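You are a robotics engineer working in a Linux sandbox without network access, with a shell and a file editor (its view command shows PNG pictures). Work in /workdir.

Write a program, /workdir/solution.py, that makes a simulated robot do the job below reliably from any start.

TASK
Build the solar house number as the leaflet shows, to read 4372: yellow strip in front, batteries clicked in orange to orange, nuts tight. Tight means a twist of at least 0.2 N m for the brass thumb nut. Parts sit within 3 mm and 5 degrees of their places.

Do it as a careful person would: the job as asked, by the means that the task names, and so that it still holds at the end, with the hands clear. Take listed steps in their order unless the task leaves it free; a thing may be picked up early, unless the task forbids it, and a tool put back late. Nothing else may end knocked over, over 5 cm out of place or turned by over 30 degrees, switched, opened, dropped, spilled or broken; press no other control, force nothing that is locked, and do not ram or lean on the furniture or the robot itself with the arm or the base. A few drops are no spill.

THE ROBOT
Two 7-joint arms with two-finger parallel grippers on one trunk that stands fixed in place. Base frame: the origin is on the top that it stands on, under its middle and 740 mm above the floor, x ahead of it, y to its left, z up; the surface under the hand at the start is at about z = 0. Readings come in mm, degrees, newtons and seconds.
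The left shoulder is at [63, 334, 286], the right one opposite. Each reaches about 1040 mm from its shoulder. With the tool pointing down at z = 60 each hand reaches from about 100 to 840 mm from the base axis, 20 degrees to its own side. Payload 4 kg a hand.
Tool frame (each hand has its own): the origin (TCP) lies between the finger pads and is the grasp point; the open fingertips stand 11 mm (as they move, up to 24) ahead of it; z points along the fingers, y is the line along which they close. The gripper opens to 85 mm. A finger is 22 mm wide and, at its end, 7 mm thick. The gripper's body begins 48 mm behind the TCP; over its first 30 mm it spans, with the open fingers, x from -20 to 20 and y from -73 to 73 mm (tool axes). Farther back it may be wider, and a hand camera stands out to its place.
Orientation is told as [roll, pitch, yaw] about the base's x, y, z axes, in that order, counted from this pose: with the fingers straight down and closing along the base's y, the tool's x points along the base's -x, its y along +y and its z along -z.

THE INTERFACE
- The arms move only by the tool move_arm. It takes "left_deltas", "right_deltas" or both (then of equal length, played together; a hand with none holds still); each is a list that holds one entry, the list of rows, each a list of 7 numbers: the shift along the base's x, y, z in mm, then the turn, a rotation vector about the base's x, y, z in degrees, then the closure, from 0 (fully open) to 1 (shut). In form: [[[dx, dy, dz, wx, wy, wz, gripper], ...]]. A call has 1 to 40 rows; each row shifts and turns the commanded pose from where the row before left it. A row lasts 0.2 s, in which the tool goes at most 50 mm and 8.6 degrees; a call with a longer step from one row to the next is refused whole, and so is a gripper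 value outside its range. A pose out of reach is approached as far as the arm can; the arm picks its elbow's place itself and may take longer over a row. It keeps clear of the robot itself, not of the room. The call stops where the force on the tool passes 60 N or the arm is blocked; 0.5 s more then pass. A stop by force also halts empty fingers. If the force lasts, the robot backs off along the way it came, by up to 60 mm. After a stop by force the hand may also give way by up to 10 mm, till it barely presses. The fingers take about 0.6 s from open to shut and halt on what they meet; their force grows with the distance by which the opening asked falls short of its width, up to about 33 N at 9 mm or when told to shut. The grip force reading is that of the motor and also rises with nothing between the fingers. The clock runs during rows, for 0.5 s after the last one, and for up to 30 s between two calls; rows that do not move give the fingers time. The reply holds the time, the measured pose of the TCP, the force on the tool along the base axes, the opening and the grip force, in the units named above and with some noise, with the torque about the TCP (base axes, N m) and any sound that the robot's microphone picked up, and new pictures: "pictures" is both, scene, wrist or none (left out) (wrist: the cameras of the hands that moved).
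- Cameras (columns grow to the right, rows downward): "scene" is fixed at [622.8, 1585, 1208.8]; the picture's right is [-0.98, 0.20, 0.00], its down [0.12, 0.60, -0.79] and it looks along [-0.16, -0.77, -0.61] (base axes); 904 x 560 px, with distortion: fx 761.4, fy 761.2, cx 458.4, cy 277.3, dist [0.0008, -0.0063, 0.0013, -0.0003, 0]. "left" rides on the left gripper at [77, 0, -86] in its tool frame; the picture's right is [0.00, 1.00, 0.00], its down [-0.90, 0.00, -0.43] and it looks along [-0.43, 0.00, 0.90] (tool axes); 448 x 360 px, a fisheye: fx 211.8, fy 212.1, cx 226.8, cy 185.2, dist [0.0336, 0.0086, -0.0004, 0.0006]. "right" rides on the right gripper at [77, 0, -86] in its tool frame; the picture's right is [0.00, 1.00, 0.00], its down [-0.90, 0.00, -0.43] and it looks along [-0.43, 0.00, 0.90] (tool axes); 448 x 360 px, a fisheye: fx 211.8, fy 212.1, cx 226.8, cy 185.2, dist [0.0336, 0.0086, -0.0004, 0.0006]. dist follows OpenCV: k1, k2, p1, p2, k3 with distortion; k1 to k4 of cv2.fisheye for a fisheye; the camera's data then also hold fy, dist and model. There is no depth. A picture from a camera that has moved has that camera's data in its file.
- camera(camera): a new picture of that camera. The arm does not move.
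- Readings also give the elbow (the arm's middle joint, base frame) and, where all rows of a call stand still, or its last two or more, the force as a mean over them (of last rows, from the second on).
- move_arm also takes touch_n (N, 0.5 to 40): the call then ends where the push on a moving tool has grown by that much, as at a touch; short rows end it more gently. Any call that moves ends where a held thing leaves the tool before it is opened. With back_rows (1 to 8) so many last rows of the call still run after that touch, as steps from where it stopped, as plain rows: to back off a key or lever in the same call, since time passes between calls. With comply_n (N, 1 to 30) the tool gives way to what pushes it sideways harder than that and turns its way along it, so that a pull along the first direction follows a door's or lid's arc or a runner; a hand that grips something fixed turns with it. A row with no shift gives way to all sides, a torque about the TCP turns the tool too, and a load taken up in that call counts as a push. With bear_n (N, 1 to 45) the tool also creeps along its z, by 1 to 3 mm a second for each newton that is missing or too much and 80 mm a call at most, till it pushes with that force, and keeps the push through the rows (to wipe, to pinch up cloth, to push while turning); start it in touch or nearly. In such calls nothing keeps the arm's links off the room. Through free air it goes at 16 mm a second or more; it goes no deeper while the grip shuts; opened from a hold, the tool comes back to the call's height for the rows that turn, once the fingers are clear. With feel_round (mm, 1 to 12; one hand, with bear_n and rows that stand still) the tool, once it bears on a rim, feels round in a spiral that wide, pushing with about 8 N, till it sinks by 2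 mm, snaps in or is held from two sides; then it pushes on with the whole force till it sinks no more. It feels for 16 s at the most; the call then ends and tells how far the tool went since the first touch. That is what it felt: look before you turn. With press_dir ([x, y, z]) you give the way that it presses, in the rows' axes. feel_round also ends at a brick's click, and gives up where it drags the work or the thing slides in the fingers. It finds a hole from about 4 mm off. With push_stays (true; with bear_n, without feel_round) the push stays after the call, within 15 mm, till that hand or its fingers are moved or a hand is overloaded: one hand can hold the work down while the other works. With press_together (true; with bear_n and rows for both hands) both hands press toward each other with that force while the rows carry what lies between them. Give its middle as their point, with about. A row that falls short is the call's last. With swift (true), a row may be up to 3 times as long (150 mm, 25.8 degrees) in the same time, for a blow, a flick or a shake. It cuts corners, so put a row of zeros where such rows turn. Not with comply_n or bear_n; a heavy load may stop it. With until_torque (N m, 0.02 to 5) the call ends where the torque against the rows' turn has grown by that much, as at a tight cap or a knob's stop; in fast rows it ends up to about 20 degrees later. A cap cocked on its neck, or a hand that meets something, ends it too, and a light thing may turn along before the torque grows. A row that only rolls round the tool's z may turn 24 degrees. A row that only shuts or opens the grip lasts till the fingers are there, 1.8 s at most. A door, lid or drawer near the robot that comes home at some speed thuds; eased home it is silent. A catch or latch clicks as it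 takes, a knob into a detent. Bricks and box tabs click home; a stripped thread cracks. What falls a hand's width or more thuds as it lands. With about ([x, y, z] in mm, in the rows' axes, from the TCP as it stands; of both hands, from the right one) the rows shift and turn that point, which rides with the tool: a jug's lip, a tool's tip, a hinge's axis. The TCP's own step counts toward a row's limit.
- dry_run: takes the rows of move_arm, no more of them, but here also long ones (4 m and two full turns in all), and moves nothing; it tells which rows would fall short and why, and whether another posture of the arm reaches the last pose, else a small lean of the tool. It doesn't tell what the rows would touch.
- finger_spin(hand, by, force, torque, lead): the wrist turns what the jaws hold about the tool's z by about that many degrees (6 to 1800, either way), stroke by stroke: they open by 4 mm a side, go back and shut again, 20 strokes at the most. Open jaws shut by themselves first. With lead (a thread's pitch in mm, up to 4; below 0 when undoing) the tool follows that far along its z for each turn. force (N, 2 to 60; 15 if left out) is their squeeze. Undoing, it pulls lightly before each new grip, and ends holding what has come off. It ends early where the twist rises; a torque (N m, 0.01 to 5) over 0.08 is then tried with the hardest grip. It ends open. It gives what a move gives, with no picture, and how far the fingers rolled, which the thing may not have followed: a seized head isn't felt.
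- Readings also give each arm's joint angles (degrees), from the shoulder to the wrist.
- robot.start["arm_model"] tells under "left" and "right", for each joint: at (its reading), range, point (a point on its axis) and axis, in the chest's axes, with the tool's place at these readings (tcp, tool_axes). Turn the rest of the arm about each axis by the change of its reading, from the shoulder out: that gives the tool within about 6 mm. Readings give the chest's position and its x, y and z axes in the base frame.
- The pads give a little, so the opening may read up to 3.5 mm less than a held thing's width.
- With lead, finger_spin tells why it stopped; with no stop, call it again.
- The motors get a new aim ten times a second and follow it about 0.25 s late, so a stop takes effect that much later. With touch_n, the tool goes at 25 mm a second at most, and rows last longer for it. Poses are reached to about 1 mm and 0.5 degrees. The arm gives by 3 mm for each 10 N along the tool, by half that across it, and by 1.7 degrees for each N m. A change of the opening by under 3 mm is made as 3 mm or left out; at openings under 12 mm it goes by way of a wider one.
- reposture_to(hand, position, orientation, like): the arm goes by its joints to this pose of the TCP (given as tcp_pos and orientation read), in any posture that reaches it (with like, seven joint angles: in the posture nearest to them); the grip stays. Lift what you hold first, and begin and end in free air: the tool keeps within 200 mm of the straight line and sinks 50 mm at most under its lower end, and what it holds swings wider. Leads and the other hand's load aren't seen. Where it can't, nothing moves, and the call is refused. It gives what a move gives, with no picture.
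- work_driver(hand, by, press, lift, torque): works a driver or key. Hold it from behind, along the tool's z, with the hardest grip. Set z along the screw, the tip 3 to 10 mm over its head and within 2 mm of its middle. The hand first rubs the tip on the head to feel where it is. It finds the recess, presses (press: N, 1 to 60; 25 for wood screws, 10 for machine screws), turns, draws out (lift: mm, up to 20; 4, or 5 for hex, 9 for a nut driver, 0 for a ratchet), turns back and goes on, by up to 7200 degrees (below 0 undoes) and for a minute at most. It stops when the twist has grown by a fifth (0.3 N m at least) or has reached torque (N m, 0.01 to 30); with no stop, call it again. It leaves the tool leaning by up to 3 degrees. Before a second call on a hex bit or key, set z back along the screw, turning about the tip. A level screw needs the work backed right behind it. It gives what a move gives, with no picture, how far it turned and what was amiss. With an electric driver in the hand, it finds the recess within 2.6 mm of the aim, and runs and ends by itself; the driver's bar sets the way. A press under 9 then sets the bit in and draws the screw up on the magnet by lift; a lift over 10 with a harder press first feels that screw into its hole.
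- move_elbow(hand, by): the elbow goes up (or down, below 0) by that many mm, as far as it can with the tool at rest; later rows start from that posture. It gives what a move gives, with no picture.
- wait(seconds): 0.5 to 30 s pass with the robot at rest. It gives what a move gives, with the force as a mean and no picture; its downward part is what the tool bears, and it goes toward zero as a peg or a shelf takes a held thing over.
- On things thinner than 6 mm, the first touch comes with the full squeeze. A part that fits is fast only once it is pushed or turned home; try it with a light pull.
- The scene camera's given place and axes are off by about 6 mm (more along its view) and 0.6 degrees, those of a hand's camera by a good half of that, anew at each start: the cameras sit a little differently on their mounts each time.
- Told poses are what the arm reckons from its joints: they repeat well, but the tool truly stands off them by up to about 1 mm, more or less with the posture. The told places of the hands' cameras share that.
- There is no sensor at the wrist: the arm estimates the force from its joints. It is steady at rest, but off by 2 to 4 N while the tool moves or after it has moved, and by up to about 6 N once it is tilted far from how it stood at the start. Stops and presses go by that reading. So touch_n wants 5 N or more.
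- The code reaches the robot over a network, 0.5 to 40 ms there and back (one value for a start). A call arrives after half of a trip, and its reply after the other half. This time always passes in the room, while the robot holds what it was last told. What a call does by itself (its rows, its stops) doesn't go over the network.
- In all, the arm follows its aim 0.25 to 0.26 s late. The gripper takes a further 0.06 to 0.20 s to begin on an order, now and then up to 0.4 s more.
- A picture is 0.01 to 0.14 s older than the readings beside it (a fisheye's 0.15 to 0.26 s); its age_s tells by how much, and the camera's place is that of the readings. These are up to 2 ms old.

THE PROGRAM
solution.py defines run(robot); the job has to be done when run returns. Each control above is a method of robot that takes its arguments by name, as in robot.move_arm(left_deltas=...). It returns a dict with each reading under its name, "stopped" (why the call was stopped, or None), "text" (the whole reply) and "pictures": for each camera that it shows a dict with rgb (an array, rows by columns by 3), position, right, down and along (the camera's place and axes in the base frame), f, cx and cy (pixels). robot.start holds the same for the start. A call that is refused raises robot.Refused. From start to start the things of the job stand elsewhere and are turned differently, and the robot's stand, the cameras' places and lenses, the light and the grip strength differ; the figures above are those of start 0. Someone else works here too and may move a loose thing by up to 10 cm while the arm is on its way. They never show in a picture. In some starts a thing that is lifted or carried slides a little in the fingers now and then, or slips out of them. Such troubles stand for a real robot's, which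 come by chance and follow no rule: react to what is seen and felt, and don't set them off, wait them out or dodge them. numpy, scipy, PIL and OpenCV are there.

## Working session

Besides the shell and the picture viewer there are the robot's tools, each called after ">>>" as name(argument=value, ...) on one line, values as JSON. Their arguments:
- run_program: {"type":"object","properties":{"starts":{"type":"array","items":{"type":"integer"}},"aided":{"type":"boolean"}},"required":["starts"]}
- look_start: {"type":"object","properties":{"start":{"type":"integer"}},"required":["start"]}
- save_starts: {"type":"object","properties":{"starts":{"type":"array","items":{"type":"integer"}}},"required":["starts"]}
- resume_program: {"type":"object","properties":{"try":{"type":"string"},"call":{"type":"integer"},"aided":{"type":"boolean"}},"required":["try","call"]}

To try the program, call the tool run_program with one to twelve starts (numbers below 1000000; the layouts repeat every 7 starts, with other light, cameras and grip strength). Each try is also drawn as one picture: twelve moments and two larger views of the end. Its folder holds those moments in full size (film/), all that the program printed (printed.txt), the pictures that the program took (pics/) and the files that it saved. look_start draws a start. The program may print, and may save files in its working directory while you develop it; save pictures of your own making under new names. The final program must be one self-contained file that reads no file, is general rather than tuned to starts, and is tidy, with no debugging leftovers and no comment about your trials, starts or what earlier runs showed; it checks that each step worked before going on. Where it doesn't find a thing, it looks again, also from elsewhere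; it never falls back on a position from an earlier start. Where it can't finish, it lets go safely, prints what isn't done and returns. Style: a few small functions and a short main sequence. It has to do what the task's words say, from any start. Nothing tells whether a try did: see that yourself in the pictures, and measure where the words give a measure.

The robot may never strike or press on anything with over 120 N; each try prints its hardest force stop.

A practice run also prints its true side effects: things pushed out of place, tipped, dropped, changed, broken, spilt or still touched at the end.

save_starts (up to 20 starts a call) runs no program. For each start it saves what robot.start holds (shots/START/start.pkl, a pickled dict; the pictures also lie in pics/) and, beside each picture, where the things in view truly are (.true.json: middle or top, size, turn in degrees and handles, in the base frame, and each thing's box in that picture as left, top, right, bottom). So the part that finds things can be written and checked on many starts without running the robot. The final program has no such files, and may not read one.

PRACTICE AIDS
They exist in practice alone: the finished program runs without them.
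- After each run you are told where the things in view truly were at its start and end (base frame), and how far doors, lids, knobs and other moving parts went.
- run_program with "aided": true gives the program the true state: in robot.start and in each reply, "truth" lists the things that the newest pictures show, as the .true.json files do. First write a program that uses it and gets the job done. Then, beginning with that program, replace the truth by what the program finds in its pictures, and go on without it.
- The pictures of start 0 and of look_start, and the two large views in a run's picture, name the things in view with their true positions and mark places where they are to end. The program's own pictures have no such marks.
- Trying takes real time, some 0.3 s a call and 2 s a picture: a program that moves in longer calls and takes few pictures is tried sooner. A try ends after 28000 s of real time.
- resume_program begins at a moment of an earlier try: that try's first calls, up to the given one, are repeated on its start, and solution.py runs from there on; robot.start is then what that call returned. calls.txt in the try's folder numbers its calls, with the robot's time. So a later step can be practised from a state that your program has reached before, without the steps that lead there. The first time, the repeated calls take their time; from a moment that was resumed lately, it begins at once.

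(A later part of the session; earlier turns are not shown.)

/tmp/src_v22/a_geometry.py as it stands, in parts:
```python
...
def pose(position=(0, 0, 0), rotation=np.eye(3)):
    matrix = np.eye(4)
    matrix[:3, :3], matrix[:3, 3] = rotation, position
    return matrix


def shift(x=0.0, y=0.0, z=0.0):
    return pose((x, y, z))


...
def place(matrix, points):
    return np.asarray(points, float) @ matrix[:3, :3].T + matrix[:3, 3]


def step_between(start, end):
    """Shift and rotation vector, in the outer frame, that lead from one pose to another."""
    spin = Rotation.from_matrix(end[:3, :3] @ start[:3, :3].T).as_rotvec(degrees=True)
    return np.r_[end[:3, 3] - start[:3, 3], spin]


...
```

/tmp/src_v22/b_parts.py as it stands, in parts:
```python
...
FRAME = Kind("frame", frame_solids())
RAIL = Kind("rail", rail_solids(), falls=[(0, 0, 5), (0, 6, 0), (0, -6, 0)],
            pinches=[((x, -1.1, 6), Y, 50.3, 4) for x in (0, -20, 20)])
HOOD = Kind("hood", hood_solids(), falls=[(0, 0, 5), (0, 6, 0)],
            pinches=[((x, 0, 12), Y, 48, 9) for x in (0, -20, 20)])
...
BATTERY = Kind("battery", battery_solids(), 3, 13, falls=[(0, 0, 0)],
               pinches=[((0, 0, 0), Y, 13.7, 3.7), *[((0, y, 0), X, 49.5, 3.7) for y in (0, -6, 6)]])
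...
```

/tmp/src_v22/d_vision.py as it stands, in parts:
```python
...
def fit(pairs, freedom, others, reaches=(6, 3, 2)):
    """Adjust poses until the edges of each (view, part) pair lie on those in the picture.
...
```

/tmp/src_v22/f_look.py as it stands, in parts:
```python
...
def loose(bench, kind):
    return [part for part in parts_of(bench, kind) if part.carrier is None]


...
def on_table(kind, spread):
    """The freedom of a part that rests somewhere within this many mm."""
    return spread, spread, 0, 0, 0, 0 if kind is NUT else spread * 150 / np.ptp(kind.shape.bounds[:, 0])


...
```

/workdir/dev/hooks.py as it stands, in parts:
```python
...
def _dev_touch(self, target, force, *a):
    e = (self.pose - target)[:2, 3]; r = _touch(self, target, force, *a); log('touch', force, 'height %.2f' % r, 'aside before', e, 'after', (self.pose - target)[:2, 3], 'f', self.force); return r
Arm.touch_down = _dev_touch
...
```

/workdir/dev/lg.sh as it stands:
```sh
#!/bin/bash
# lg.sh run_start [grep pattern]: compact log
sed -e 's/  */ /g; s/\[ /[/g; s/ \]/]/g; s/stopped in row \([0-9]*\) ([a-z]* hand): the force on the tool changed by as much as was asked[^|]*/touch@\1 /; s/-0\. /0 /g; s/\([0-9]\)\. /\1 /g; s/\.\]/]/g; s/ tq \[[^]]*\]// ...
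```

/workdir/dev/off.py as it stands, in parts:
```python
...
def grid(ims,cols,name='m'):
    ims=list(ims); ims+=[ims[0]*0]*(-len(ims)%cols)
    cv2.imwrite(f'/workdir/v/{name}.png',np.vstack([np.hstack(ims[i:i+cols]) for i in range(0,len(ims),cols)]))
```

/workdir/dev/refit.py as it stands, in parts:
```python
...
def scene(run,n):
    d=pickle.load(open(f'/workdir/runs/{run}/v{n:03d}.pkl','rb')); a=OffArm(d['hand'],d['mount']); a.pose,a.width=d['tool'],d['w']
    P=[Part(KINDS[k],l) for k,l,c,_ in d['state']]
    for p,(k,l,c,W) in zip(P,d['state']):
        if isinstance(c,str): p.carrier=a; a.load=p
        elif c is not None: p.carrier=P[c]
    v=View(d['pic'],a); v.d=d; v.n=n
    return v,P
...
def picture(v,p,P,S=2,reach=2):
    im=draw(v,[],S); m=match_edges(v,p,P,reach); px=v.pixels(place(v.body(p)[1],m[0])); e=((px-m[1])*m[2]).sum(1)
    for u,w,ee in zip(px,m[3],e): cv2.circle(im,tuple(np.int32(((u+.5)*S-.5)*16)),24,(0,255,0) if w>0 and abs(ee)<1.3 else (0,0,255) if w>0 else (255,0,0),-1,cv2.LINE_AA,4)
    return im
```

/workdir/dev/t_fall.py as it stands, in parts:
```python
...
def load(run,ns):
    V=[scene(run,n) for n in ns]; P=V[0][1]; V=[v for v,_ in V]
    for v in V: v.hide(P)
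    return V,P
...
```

View /workdir/v/m.png

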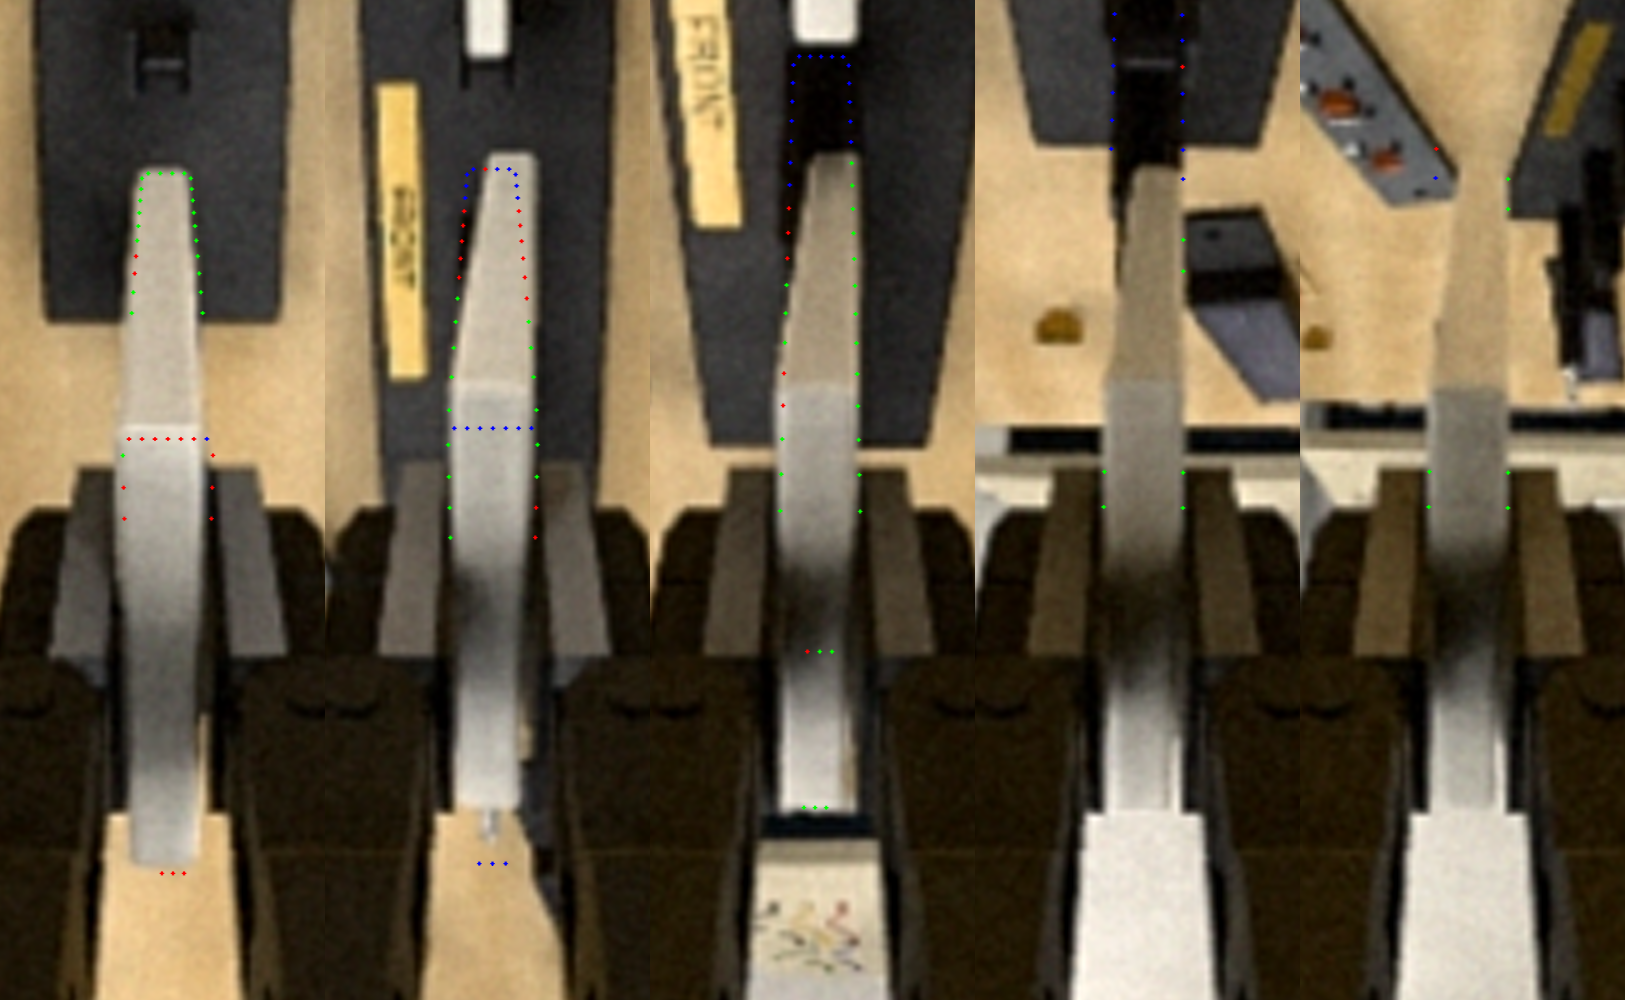

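```bash
cd /workdir; for s in 33 36 38 39; do echo "--- $s"; dev/lg.sh 024_start$s "SETBACK|SLID|=====|pick|fit|touch |click" 170 | grep -B9 -A8 "did not click" | grep -v "frame" | sed 's/aside before/as/'; done
```

```text
--- 33
[268 t521] fit v57 battery 0.68 d[-0.8 -0.2 -0.3 0 -0.1 0] 
[271 t524] fit v58 battery 0.61 d[-0.5 0 -0.2 0 -0.1 0] 
[276 t529] touch 9 height 8.80 as [-0.78 -0.78] after [0.32 -0.38] f [-1.5 1.2 -0.8]
[279 t532] fit v59 battery 0.76 d[-0.3 0 -0.1 0 0 -0] 
[284 t537] touch 9 height 8.00 as [0.15 -0.62] after [0.55 0.18] f [-0.3 0.9 -0.8]
[290 t545] touch 38 height 7.14 as [-0.37 -0.8] after [0.83 -0.6] f [-2.4 0 5.2]
[297 t552] SETBACK the battery did not click in
[298 t553] fit v61 battery 0.12 d[0 -0.1 0 0 0 -0] 
[298 t553] SLID [-0.3 0.1 -2.8 0 9.1 0] 
[301 t559] fit v62 battery 0.67 d[0.1 0.1 0 0 0 -0] 
[306 t565] touch 9 height 4.51 as [0.41 0.59] after [0.41 -0.11] f [-1.1 0.5 -0.9]
[311 t571] touch 38 height -0.88 as [0 0.16] after [0.7 0.56] f [-1.1 2.9 6.4]
[314 t573] ===== battery 3
--- 36
[237 t412] touch 9 height 9.31 as [-0.59 0.24] after [-0.29 0.04] f [-1.5 -0.1 0.1]
[240 t414] fit v53 battery 0.75 d[0 -0.1 0 0 0 -0] 
[245 t421] touch 9 height 8.59 as [0.74 0.35] after [0.14 0.15] f [-0.4 -0.4 -0.8]
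[248 t423] fit v54 battery 0.75 d[-0.1 0 0 0 0 -0] 
[253 t429] touch 9 height 8.30 as [0.72 -0.61] after [0.72 0.79] f [-0.7 -0.1 -0.1]
[259 t438] touch 38 height 7.77 as [0.61 0.43] after [-0.19 0.93] f [-2 -1.2 1.8]
[266 t447] SETBACK the battery did not click in
[267 t448] fit v56 battery 0.12 d[-0.3 0 -0.2 0 -0.1 0] 
[267 t448] SLID [-2 0 -2.9 0 9.1 0] 
[270 t455] fit v57 battery 0.73 d[0 0 0 0 0 -0] 
[275 t462] touch 9 height 1.76 as [0.34 0.12] after [-0.16 0.32] f [-1.3 -1.8 0.1]
[280 t468] touch 38 height -0.44 as [0.25 -0.25] after [0.05 0.95] f [-1.3 0.3 1.9]
[283 t471] ===== hood
--- 38
[162 t313] fit v37 battery 0.94 d[0.5 -1 0 0 0 0.4] 
[164 t315] fit v38 battery 0.92 d[-0.6 1.1 0 0 0 3] 
[170 t328] fit v39 battery 0.84 d[-0.3 0 -0.1 0 0.1 0] 
[173 t331] fit v40 battery 0.46 d[-0.1 0.2 0 0 0.1 0] 
[173 t331] SLID [-2.4 0 2.5 0 -3.5 -0] 
[176 t339] touch 9 height 5.49 as [-0.05 -0.05] after [0.25 0.35] f [-0.9 -1.6 2.7]
[182 t350] touch 38 height 4.33 as [-0.84 -0.35] after [0.26 -0.45] f [-1.9 -1.9 4.2]
[189 t358] SETBACK the battery did not click in
[190 t359] fit v42 battery 0.35 d[-0.3 -0.2 -0.1 0 0 0] 
[190 t359] SLID [0 -0.1 -3.2 0 8.1 0] 
[193 t366] fit v43 battery 0.64 d[-0.1 0 0 0 0 0] 
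[198 t373] touch 9 height 5.52 as [0.64 0.02] after [0.54 0.12] f [-1.8 -2.6 2]
[204 t384] touch 38 height -0.58 as [-0.99 -0.99] after [0.71 3.61] f [-1.8 -1.5 1.3]
[209 t389] ===== battery 2
--- 39
[160 t309] pick battery left lean 0 [78 46 0 56 0 77 -66]
[164 t317] fit v37 battery 0.90 d[0.1 0 0 0 0 -0.7] 
[166 t319] fit v38 battery 0.69 d[0 -0.3 0 0 0 -0.1] 
[172 t332] fit v39 battery 0.77 d[-1.1 0 -0.3 0 0 -0] 
[175 t335] fit v40 battery 0.79 d[0 0 -0.1 0 -0.1 -0] 
[181 t342] touch 9 height 5.10 as [0.08 0.25] after [0.78 -0.15] f [1 1.2 -0.7]
[187 t350] touch 38 height 6.72 as [0.1 0.64] after [0.5 0.34] f [1.4 0.8 4.2]
[194 t358] SETBACK the battery did not click in
[195 t358] fit v42 battery 0.13 d[0.3 0 0.1 0 0.1 0] 
[195 t358] SLID [1.8 -0.1 -2.6 0 21.3 -0] 
[198 t365] fit v43 battery 0.75 d[0.1 0 -0.1 0 -0.1 0] 
[203 t371] touch 9 height 2.16 as [0.29 -0.32] after [0.09 -0.42] f [2.7 4.7 1]
[208 t378] touch 38 height -0.45 as [0.6 -0.47] after [0 -0.67] f [0.6 3 3.2]
[211 t380] ===== battery 2
```

```bash
cd /workdir; export OMP_NUM_THREADS=1 OPENBLAS_NUM_THREADS=1; cat dev/t_track.py; python3 - <<'E'
import sys; sys.path.insert(0,'dev'); from refit import *
ims=[]
for r,n in (('38',39),('38',40),('33',57),('33',58),('39',40),('41',36),('36',52)):
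    v,P=scene('024_start'+r,n)
    if not v.arm.load: print('none',r,n); continue
    print(r,n,v.d['w'],step_between(shift(),v.arm.load.local))
    ims.append(picture(v,v.arm.load,P,6,3)[6*150:6*300,6*207:6*250])
grid(ims,7)
E
```

```text
"""Regression of the tracking fits over aided runs: agreement and error by category, and agreement when displaced."""
import sys; sys.path.insert(0,'/workdir/dev'); from refit import *
import collections
R=collections.defaultdict(list); rng=np.random.default_rng(0)
for run in sys.argv[1:]:
    for f in sorted(glob.glob(f'/workdir/runs/{run}/v*.pkl')):
        n=int(f[-7:-4]); d=pickle.load(open(f,'rb'))
        if len(d['state'])<8: continue
        v,P=scene(run,n); L=v.arm.load; fr=[p for p in P if p.kind is FRAME][0]
        if L:
            if np.abs(err(v,L)[:3]).max()>2.6: continue
            fre=np.array([2,.3,1.5,0,3,0])+[0,0,0,.4,0,.4]*np.array(L.kind not in (BATTERY,NUT))
            hi='hi' if place(L.pose,L.kind.shape.corners)[:,2].min()>165 else 'lo'
            a=fit([(v,L)],{L:fre},P,(6,4,2))[L]; R['load %s %s'%(L.kind.name,hi)].append([a,*err(v,L),n,int(run.split('t')[-1])])
            if L.kind in (RAIL,HOOD) and hi=='lo': continue
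            st=[fr]+[p for p in P if p.carrier is fr and p.kind in (RAIL,HOOD)]; top=st[-1]
            fre={p:(.4,.4,.2,0,0,.15) for p in st}|{fr:on_table(FRAME,4)}
            a=fit([(v,p) for p in st],fre,P,(5,3,2))[top]; R['%s under %s %s'%(top.kind.name,L.kind.name,hi)].append([a,*err(v,top),n,int(run.split('t')[-1])])
            for s in ((25,0),(0,15)):
                k=fr.local; fr.local=k@shift(*s); R['moved %s %s'%(top.kind.name,s)].append([fit([(v,p) for p in st],fre,P,(5,3,2))[top],0,0,0,0,n,0]); fr.local=k
        elif v.d['w']<80:
            c=[p for p in P if p.carrier is None and p.kind.pinches]; p=min(c,key=lambda p:np.linalg.norm((p.pose-v.tool)[:2,3]))
            if np.linalg.norm((p.pose-v.tool)[:2,3])>30 or np.abs(err(v,p)[:2]).max()>5: continue
            hi='hi' if (v.tool-p.pose)[2,3]>150 else 'lo'; k=p.local
            a=fit([(v,p)],{p:on_table(p.kind,4)},P,(5,3,2))[p]; R['loose %s %s'%(p.kind.name,hi)].append([a,*err(v,p),n,int(run.split('t')[-1])])
            for s in ((20,0),(0,15)):
                p.local=k@shift(*s); R['moved loose %s %s'%(p.kind.name,s)].append([fit([(v,p)],{p:on_table(p.kind,4)},P,(5,3,2))[p],0,0,0,0,n,0])
for k in sorted(R):
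    A=np.array(R[k]); w=np.nan_to_num(A[:,0],nan=-1)
    if k.startswith('moved'): print('%-30s n%3d max %.2f (v%d) med %.2f nan %d'%(k,len(A),w.max(),A[w.argmax(),5],np.median(w),(w<0).sum()))
    else: print('%-26s n%3d min %.2f (s%d v%d) med %.2f mean'%(k,len(A),w.min(),A[w.argmin(),6],A[w.argmin(),5],np.median(w)),np.nanmean(A[:,1:5],0).round(1),'sd',np.nanstd(A[:,1:5],0).round(1))
38 39 13.7 [ -1.69   0.    21.33   0.   170.     0.  ]
38 40 13.7 [ -2.    -0.04  21.25   0.   170.07   0.  ]
33 57 13.5 [  -0.26    0.     20.6     0.   -180.     -0.  ]
33 58 13.5 [ -1.05  -0.17  20.3   -0.   179.89  -0.  ]
39 40 13.7 [  -0.87    0.04   20.46 -180.      0.      0.07]
41 36 13.7 [ -6.36  -0.29  25.57   0.   159.63   0.  ]
36 52 13.6 [ -1.03  -0.04  20.18  -0.   179.77  -0.  ]
```

View /workdir/v/m.png

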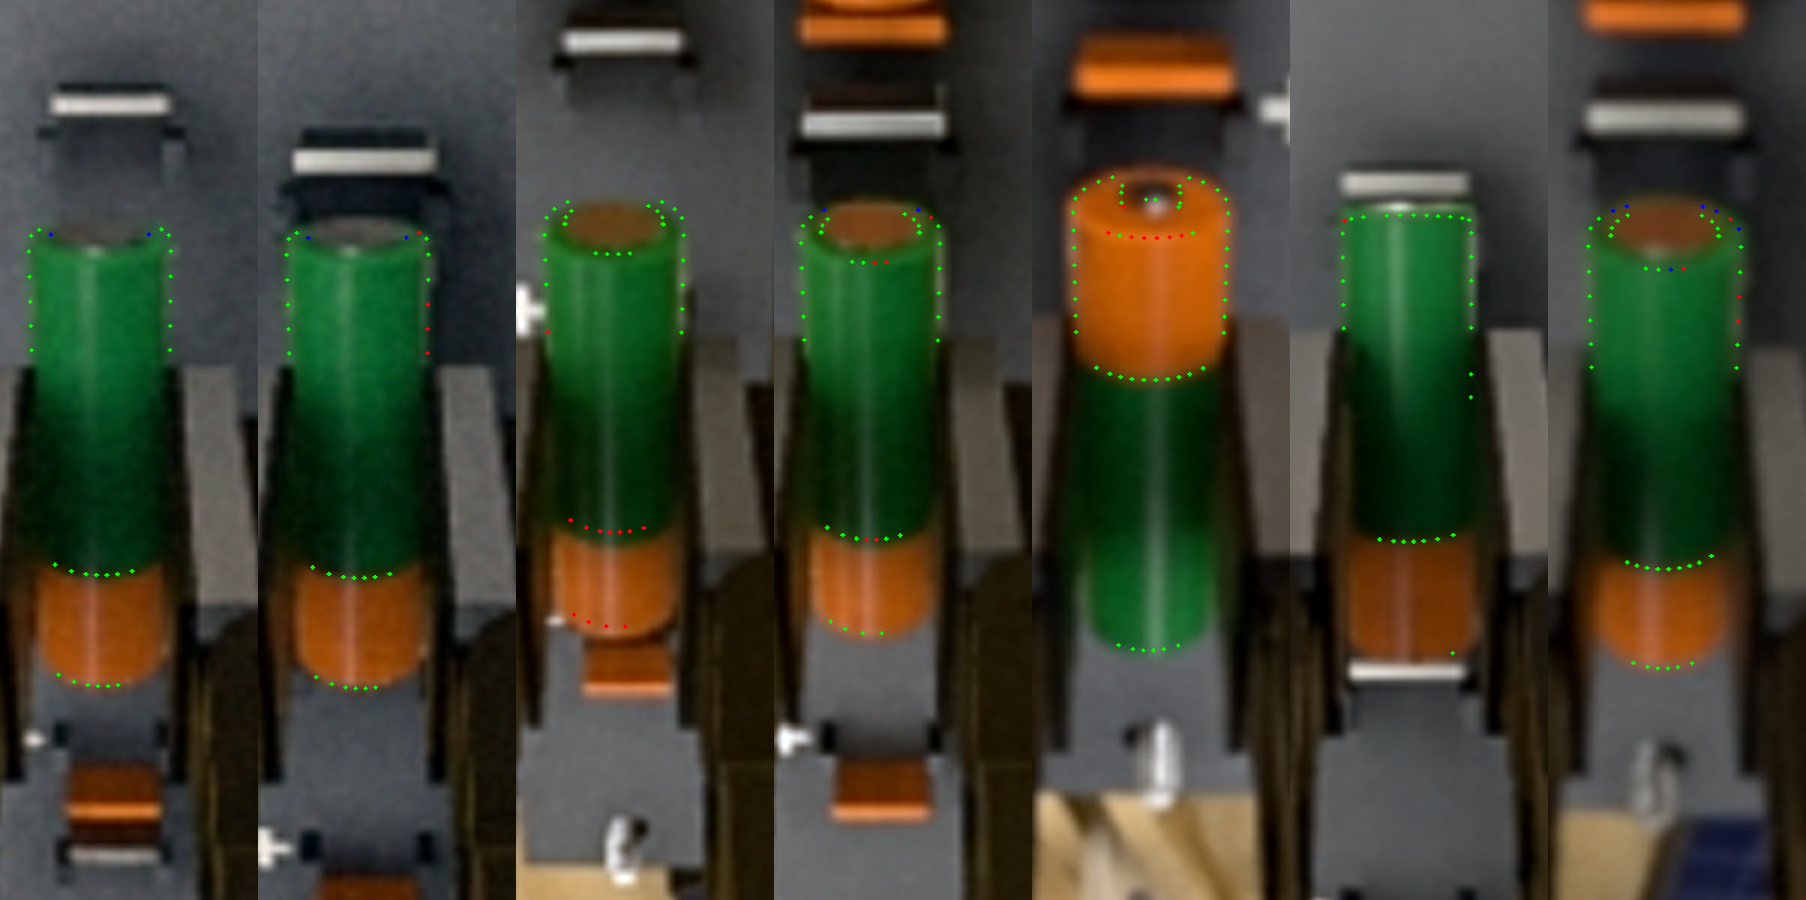

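```bash
cd /workdir; export OMP_NUM_THREADS=1 OPENBLAS_NUM_THREADS=1; for r in runs/024_* runs/020_* runs/022_*; do echo -n "${r:5}: "; awk '/===== battery/{printf " |"} /pick battery/{printf " L%s", $7} /SLID/{if(b)printf " S"} /=====/{b=($4=="battery")} /touch 9 h/{printf " %.1f", $6} /touch 38 h/{printf " (%.1f)", $6}' $r/log.txt; echo; done; dev/lg.sh 024_start36 "SETBACK|SLID|=====|pick|fit|touch " 200 | awk '/===== battery 3/{p=1} p' | head -20
```

```text
024_start32:  | L0 0.8 (-0.6) | L10 4.0 (-0.8) | L32 1.7 (-0.2)
024_start33:  | L0 6.3 (-0.6) | L0 8.8 8.0 (7.1) S 4.5 (-0.9) | L10 0.1 (-0.6)
024_start34: 
024_start35:  | L0 S 4.2 (-1.1) | L10 4.8 (-1.0) | L32 4.2 (-0.4)
024_start36:  | L10 S 1.4 (-0.0) | L0 0.3 (-0.4) | L0 9.5 8.7 9.3 8.6 8.3 (7.8) S 1.8 (-0.4)
024_start37:  | L0 11.8 5.5 (-0.7) | L0 -1.6 (-0.7) | L10 L10 8.5 8.0 (-0.6)
024_start38:  | L10 S 5.5 (4.3) S 5.5 (-0.6) | L0 0.3 (-1.1) | L0 0.1 (-0.7)
024_start39:  | L0 5.1 (6.7) S 2.2 (-0.5) | L10 4.5 (-1.0) | L32 0.1 (-0.6)
024_start40:  | L0 2.8 (-0.2) | L0 4.7 (-0.5) | L10 4.8 (-0.1)
024_start41:  | L20 S -0.1 (5.0) L10 16.4 S 19.2 S 11.2 12.1 11.7 16.0 11.4 L10 L10 L20 L0 L10 S 3.3 (5.5) S 8.8 S 5.0 (0.2) | L10 L20 L10 L10 1.3 (-0.1) | L32 L0 1.4 (-0.6)
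024_start42: 
024_start43:  | L10 9.3 1.0 (-0.1) | L0 4.2 (-0.0) | L0 4.8 (-0.3)
020_start0:  | L0 2.7 (-0.6) | L0 0.2 (-0.3) | L20 4.2 (-0.7)
020_start1:  | L10 S 4.5 (0.2) | L0 3.0 (-0.2) | L0 4.0 (-0.5)
020_start2:  | L0 1.2 (-1.2) | L10 L10 L10 L10 L10 L10 L10 L10 L10
020_start4: 
020_start5:  | L0 S 3.0 (8.4) S 4.2 (-0.1) | L0 4.9 (-0.5) | L0 3.0 (-0.2)
020_start6:  | L0 4.1 (-0.6) | L10 0.3 (-0.4) | L0 8.7 2.5 (-0.8)
022_start10:  L0 L0
022_start11:  L32 L0
022_start12:  L10 L0
022_start13:  L10 L0
022_start7:  L0 L0
022_start8:  L0 L0
022_start9:  L20 L0
[203 t368] ===== battery 3
[203 t368] pick battery right lean 0 [86 24 0 97 0 59 62]
[207 t375] fit v47 battery 0.80 d[-1.3 0.6 0 0 0 -0.1] 
[209 t377] fit v48 battery 0.70 d[0.6 0.5 0 0 0 -0.5] 
[215 t388] fit v49 battery 0.87 d[-0.9 -0.1 -0.4 0 -0.1 0] 
[215 t388] fit v49 frame 0.20 d[0.4 0.4 0 0 0 -0.1] ; rail 0.99 d[-0.1 0.1 0 0 0 0.1] 
[218 t391] fit v50 battery 0.61 d[-0.2 0.1 -0.1 0 -0.1 0] 
[218 t391] fit v50 frame 0.55 d[-0.5 0.2 0 0 0 -0.1] ; rail 0.99 d[-0.2 0.3 -0.2 0 0 0.1] 
[221 t396] touch 9 height 9.50 aside before [-0.14 0.12] after [0.16 0.42] f [-0.9 0.6 -0.1]
[224 t398] fit v51 battery 0.74 d[-0.1 0 0 0 0 0] 
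[224 t398] fit v51 frame 0.34 d[-0.1 -0.3 0 0 0 0] ; rail 0.99 d[-0.2 -0.1 0.1 0 0 -0] 
[229 t404] touch 9 height 8.66 aside before [-0.05 0.46] after [0.55 0.36] f [-0.4 -0.4 -1.3]
[232 t406] fit v52 battery 0.74 d[0 0 0 0 0 0] 
[232 t406] fit v52 frame 0.37 d[-0.2 -0.1 0 0 0 0] ; rail 0.99 d[-0.2 0 0 0 0 0] 
[237 t412] touch 9 height 9.31 aside before [-0.59 0.24] after [-0.29 0.04] f [-1.5 -0.1 0.1]
[240 t414] fit v53 battery 0.75 d[0 -0.1 0 0 0 -0] 
[240 t414] fit v53 frame 0.34 d[0.1 -0.1 0 0 0 -0] ; rail 0.98 d[-0.1 0 -0.1 0 0 0] 
[245 t421] touch 9 height 8.59 aside before [0.74 0.35] after [0.14 0.15] f [-0.4 -0.4 -0.8]
[248 t423] fit v54 battery 0.75 d[-0.1 0 0 0 0 -0] 
[248 t423] fit v54 frame 0.34 d[-0.1 0 0 0 0 -0] ; rail 0.98 d[0.1 0 0 0 0 0] 
```

```bash
cd /workdir; export OMP_NUM_THREADS=1 OPENBLAS_NUM_THREADS=1; python3 - <<'E'
import sys; sys.path.insert(0,'dev'); from refit import *
ims=[]
for r,n in (('36',51),('36',52),('36',53),('36',55),('36',57)):
    v,P=scene('024_start'+r,n); rail=[p for p in P if p.kind is RAIL][0]
    ims.append(picture(v,rail,P,4,3)[4*20:4*330,4*180:4*275])
grid(ims,5)
E
```

```text
(no output)
```

View /workdir/v/m.png

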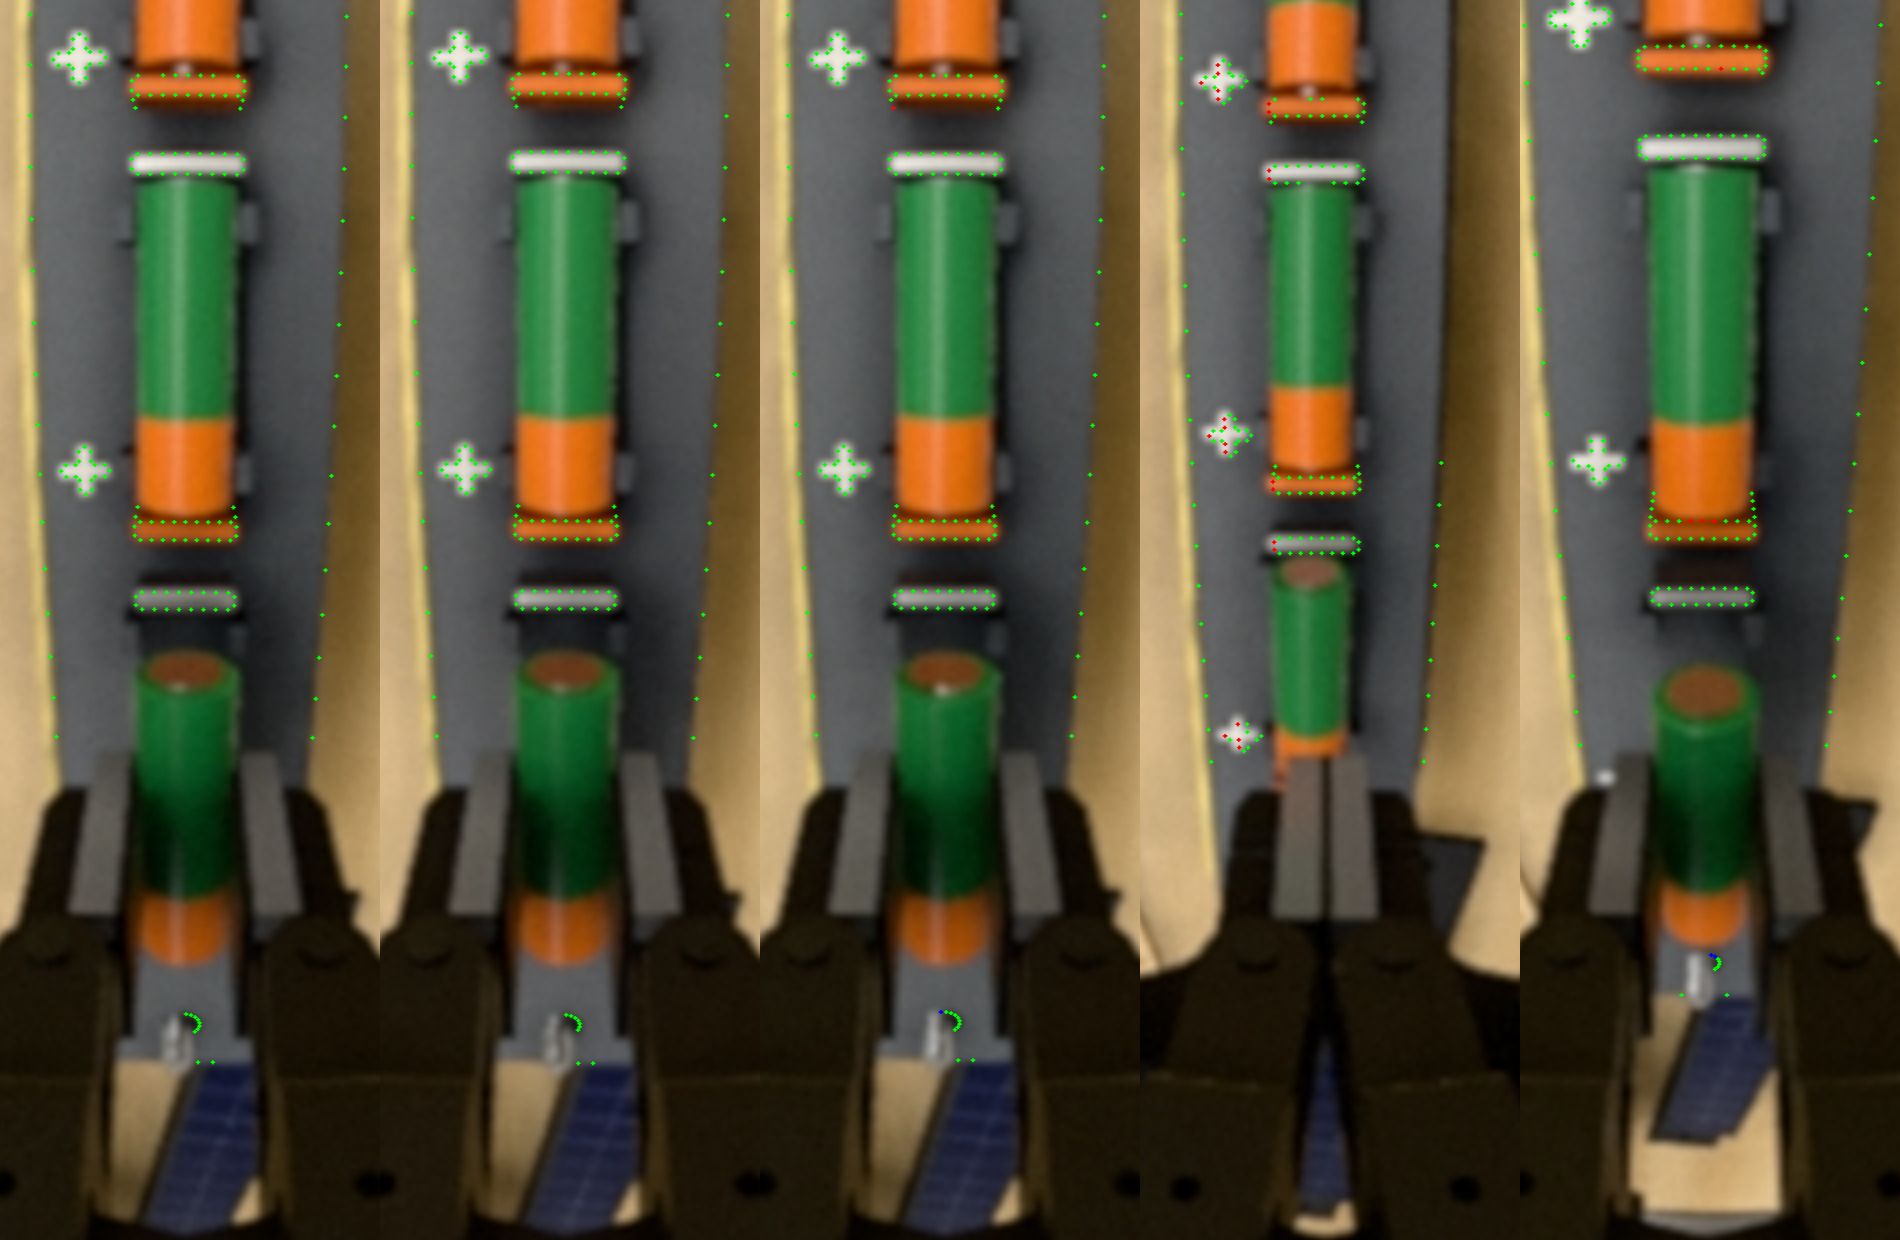

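```bash
cd /workdir; export OMP_NUM_THREADS=1 OPENBLAS_NUM_THREADS=1; cat > dev/t_bias.py <<'E'
"""Errors in the tool frame of the battery measurements and the rail under it."""
import sys; sys.path.insert(0,'/workdir/dev'); from refit import *
def terr(v,p):
    T=[t for t in v.d['truth'] or [] if p.kind.name in t['name'] and 'rack' not in t['name']]
    if not T: return np.full(3,np.nan)
    c=place(p.pose,[0,0,{'frame':64.5,'rail':11,'hood':12,'tile':45,'battery':0,'nut':8}.get(p.kind.name,0)])
    t=min(T,key=lambda t:np.linalg.norm(c-t['centre'])); return (c-t['centre'])@v.tool[:3,:3]
for run in sys.argv[1:]:
    R={}
    for f in sorted(glob.glob(f'/workdir/runs/{run}/v*.pkl')):
        n=int(f[-7:-4]); d=pickle.load(open(f,'rb'))
        if len(d['state'])<8 or d['tool'][2,2]>-.98: continue
        held=[k for k,l,c,_ in d['state'] if isinstance(c,str)]
        near=[k for k,l,c,W in d['state'] if k=='battery' and c is None and np.linalg.norm((W-d['tool'])[:3,3])<80]
        if held!=['battery'] and not (near and not held): continue
        v,P=scene(run,n); L=v.arm.load; fr=[p for p in P if p.kind is FRAME][0]; A=R.setdefault(d['hand'],{})
        if L:
            if L.pose[2,3]>165: continue
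            fit([(v,L)],{L:(2,.3,.01,0,.1,0)},P,(4,2,2)); A.setdefault('held',[]).append(terr(v,L))
            st=[fr]+[p for p in P if p.carrier is fr and p.kind in (RAIL,HOOD)]; top=st[-1]
            fit([(v,p) for p in st],{p:(.4,.4,.2,0,0,.15) for p in st}|{fr:on_table(FRAME,1.5)},P,(5,3,2)); A.setdefault('rail',[]).append(terr(v,top))
        else:
            p=min(loose(type('b',(),dict(parts=P)),BATTERY),key=lambda p:np.linalg.norm((p.pose-v.tool)[:2,3]))
            fit([(v,p)],{p:on_table(p.kind,2)},P,(5,3,2)); A.setdefault('loose',[]).append(terr(v,p))
    for h,A in R.items(): print(run,h[0],' '.join('%s n%d %s'%(k,len(a),np.nanmedian(a,0).round(1)) for k,a in A.items()),flush=True)
E
(python3 dev/t_bias.py 019_start{1,2,3,5} 020_start{0,1,2,5,6} > /tmp/b1.txt 2>&1 & python3 dev/t_bias.py 023_start{98,99,100,101,103} 018_start{2,3,5} > /tmp/b2.txt 2>&1; wait); cat /tmp/b1.txt /tmp/b2.txt
```

```text
019_start1 r loose n3 [-1.3  1.4 -0.2] held n12 [-0.4  0.7 -0.3] rail n12 [ 0.8  2.4 -0.2]
019_start2 l loose n1 [0.7 0.5 0. ] held n1 [ 0.4  0.  -0.3] rail n1 [ 0.1 -1.1 -0.2]
019_start3 l loose n3 [ 0.9 -0.4  0. ] held n3 [ 0.2  0.1 -0. ] rail n3 [-0.9 -1.2  0.3]
019_start5 l loose n3 [-0.   0.5 -0. ] held n3 [-0.5 -0.5 -0.2] rail n3 [-0.5  1.   0.4]
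020_start0 r loose n2 [-0.4 -0.5 -0. ] held n2 [-0.6  0.2 -0.2] rail n2 [-0.4  0.7  0.4]
020_start1 r loose n3 [-1.4  0.9 -0. ] held n3 [ 0.1  0.4 -0.2] rail n3 [ 0.8  1.5 -0.4]
020_start2 l loose n1 [ 0.5 -0.1 -0. ] held n1 [-0.2 -0.3  0.2] rail n1 [-0.5 -1.1 -0.3]
020_start5 l loose n3 [-0. -0.  0.] held n4 [-0.5  0.3  0.1] rail n4 [-0.3  1.   0.4]
020_start6 l loose n3 [-0.6 -0.1 -0. ] held n4 [-1.2  0.6  0.4] rail n4 [ 0.   1.9 -0.1]
023_start98 r loose n1 [ 0.1  0.9 -0. ]
023_start98 l loose n2 [-0.8  0.1  0.1] held n2 [-0.7 -0.1  0.3] rail n2 [-0.6  1.5  0.2]
023_start100 l loose n4 [-0.3 -0.1  0.4] held n1 [-0.1  0.8  0.1] rail n1 [-0.6 -1.5  0.1]
023_start100 r loose n1 [-0.  -0.3 -0.6] held n1 [ 0.3 -0.1 -0.7] rail n1 [-0.2  1.4  0.6]
023_start101 r loose n1 [-0.1  0.  -0. ]
023_start101 l loose n4 [-0.1  0.5  0.3] held n2 [-0.3  0.2  0.1] rail n2 [-0.3  0.1  0.5]
023_start103 l loose n9 [-0.3 -0.1  0.5]
018_start3 r loose n1 [-0.4 -0.1 -0.1] held n1 [-2.1 -0.1  1. ] rail n1 [-0.8  1.4  0.1]
018_start5 l loose n3 [-0.1  0.   0. ] held n13 [-1.1 -0.1  0.6] rail n13 [-0.2  1.2  0.6]
```

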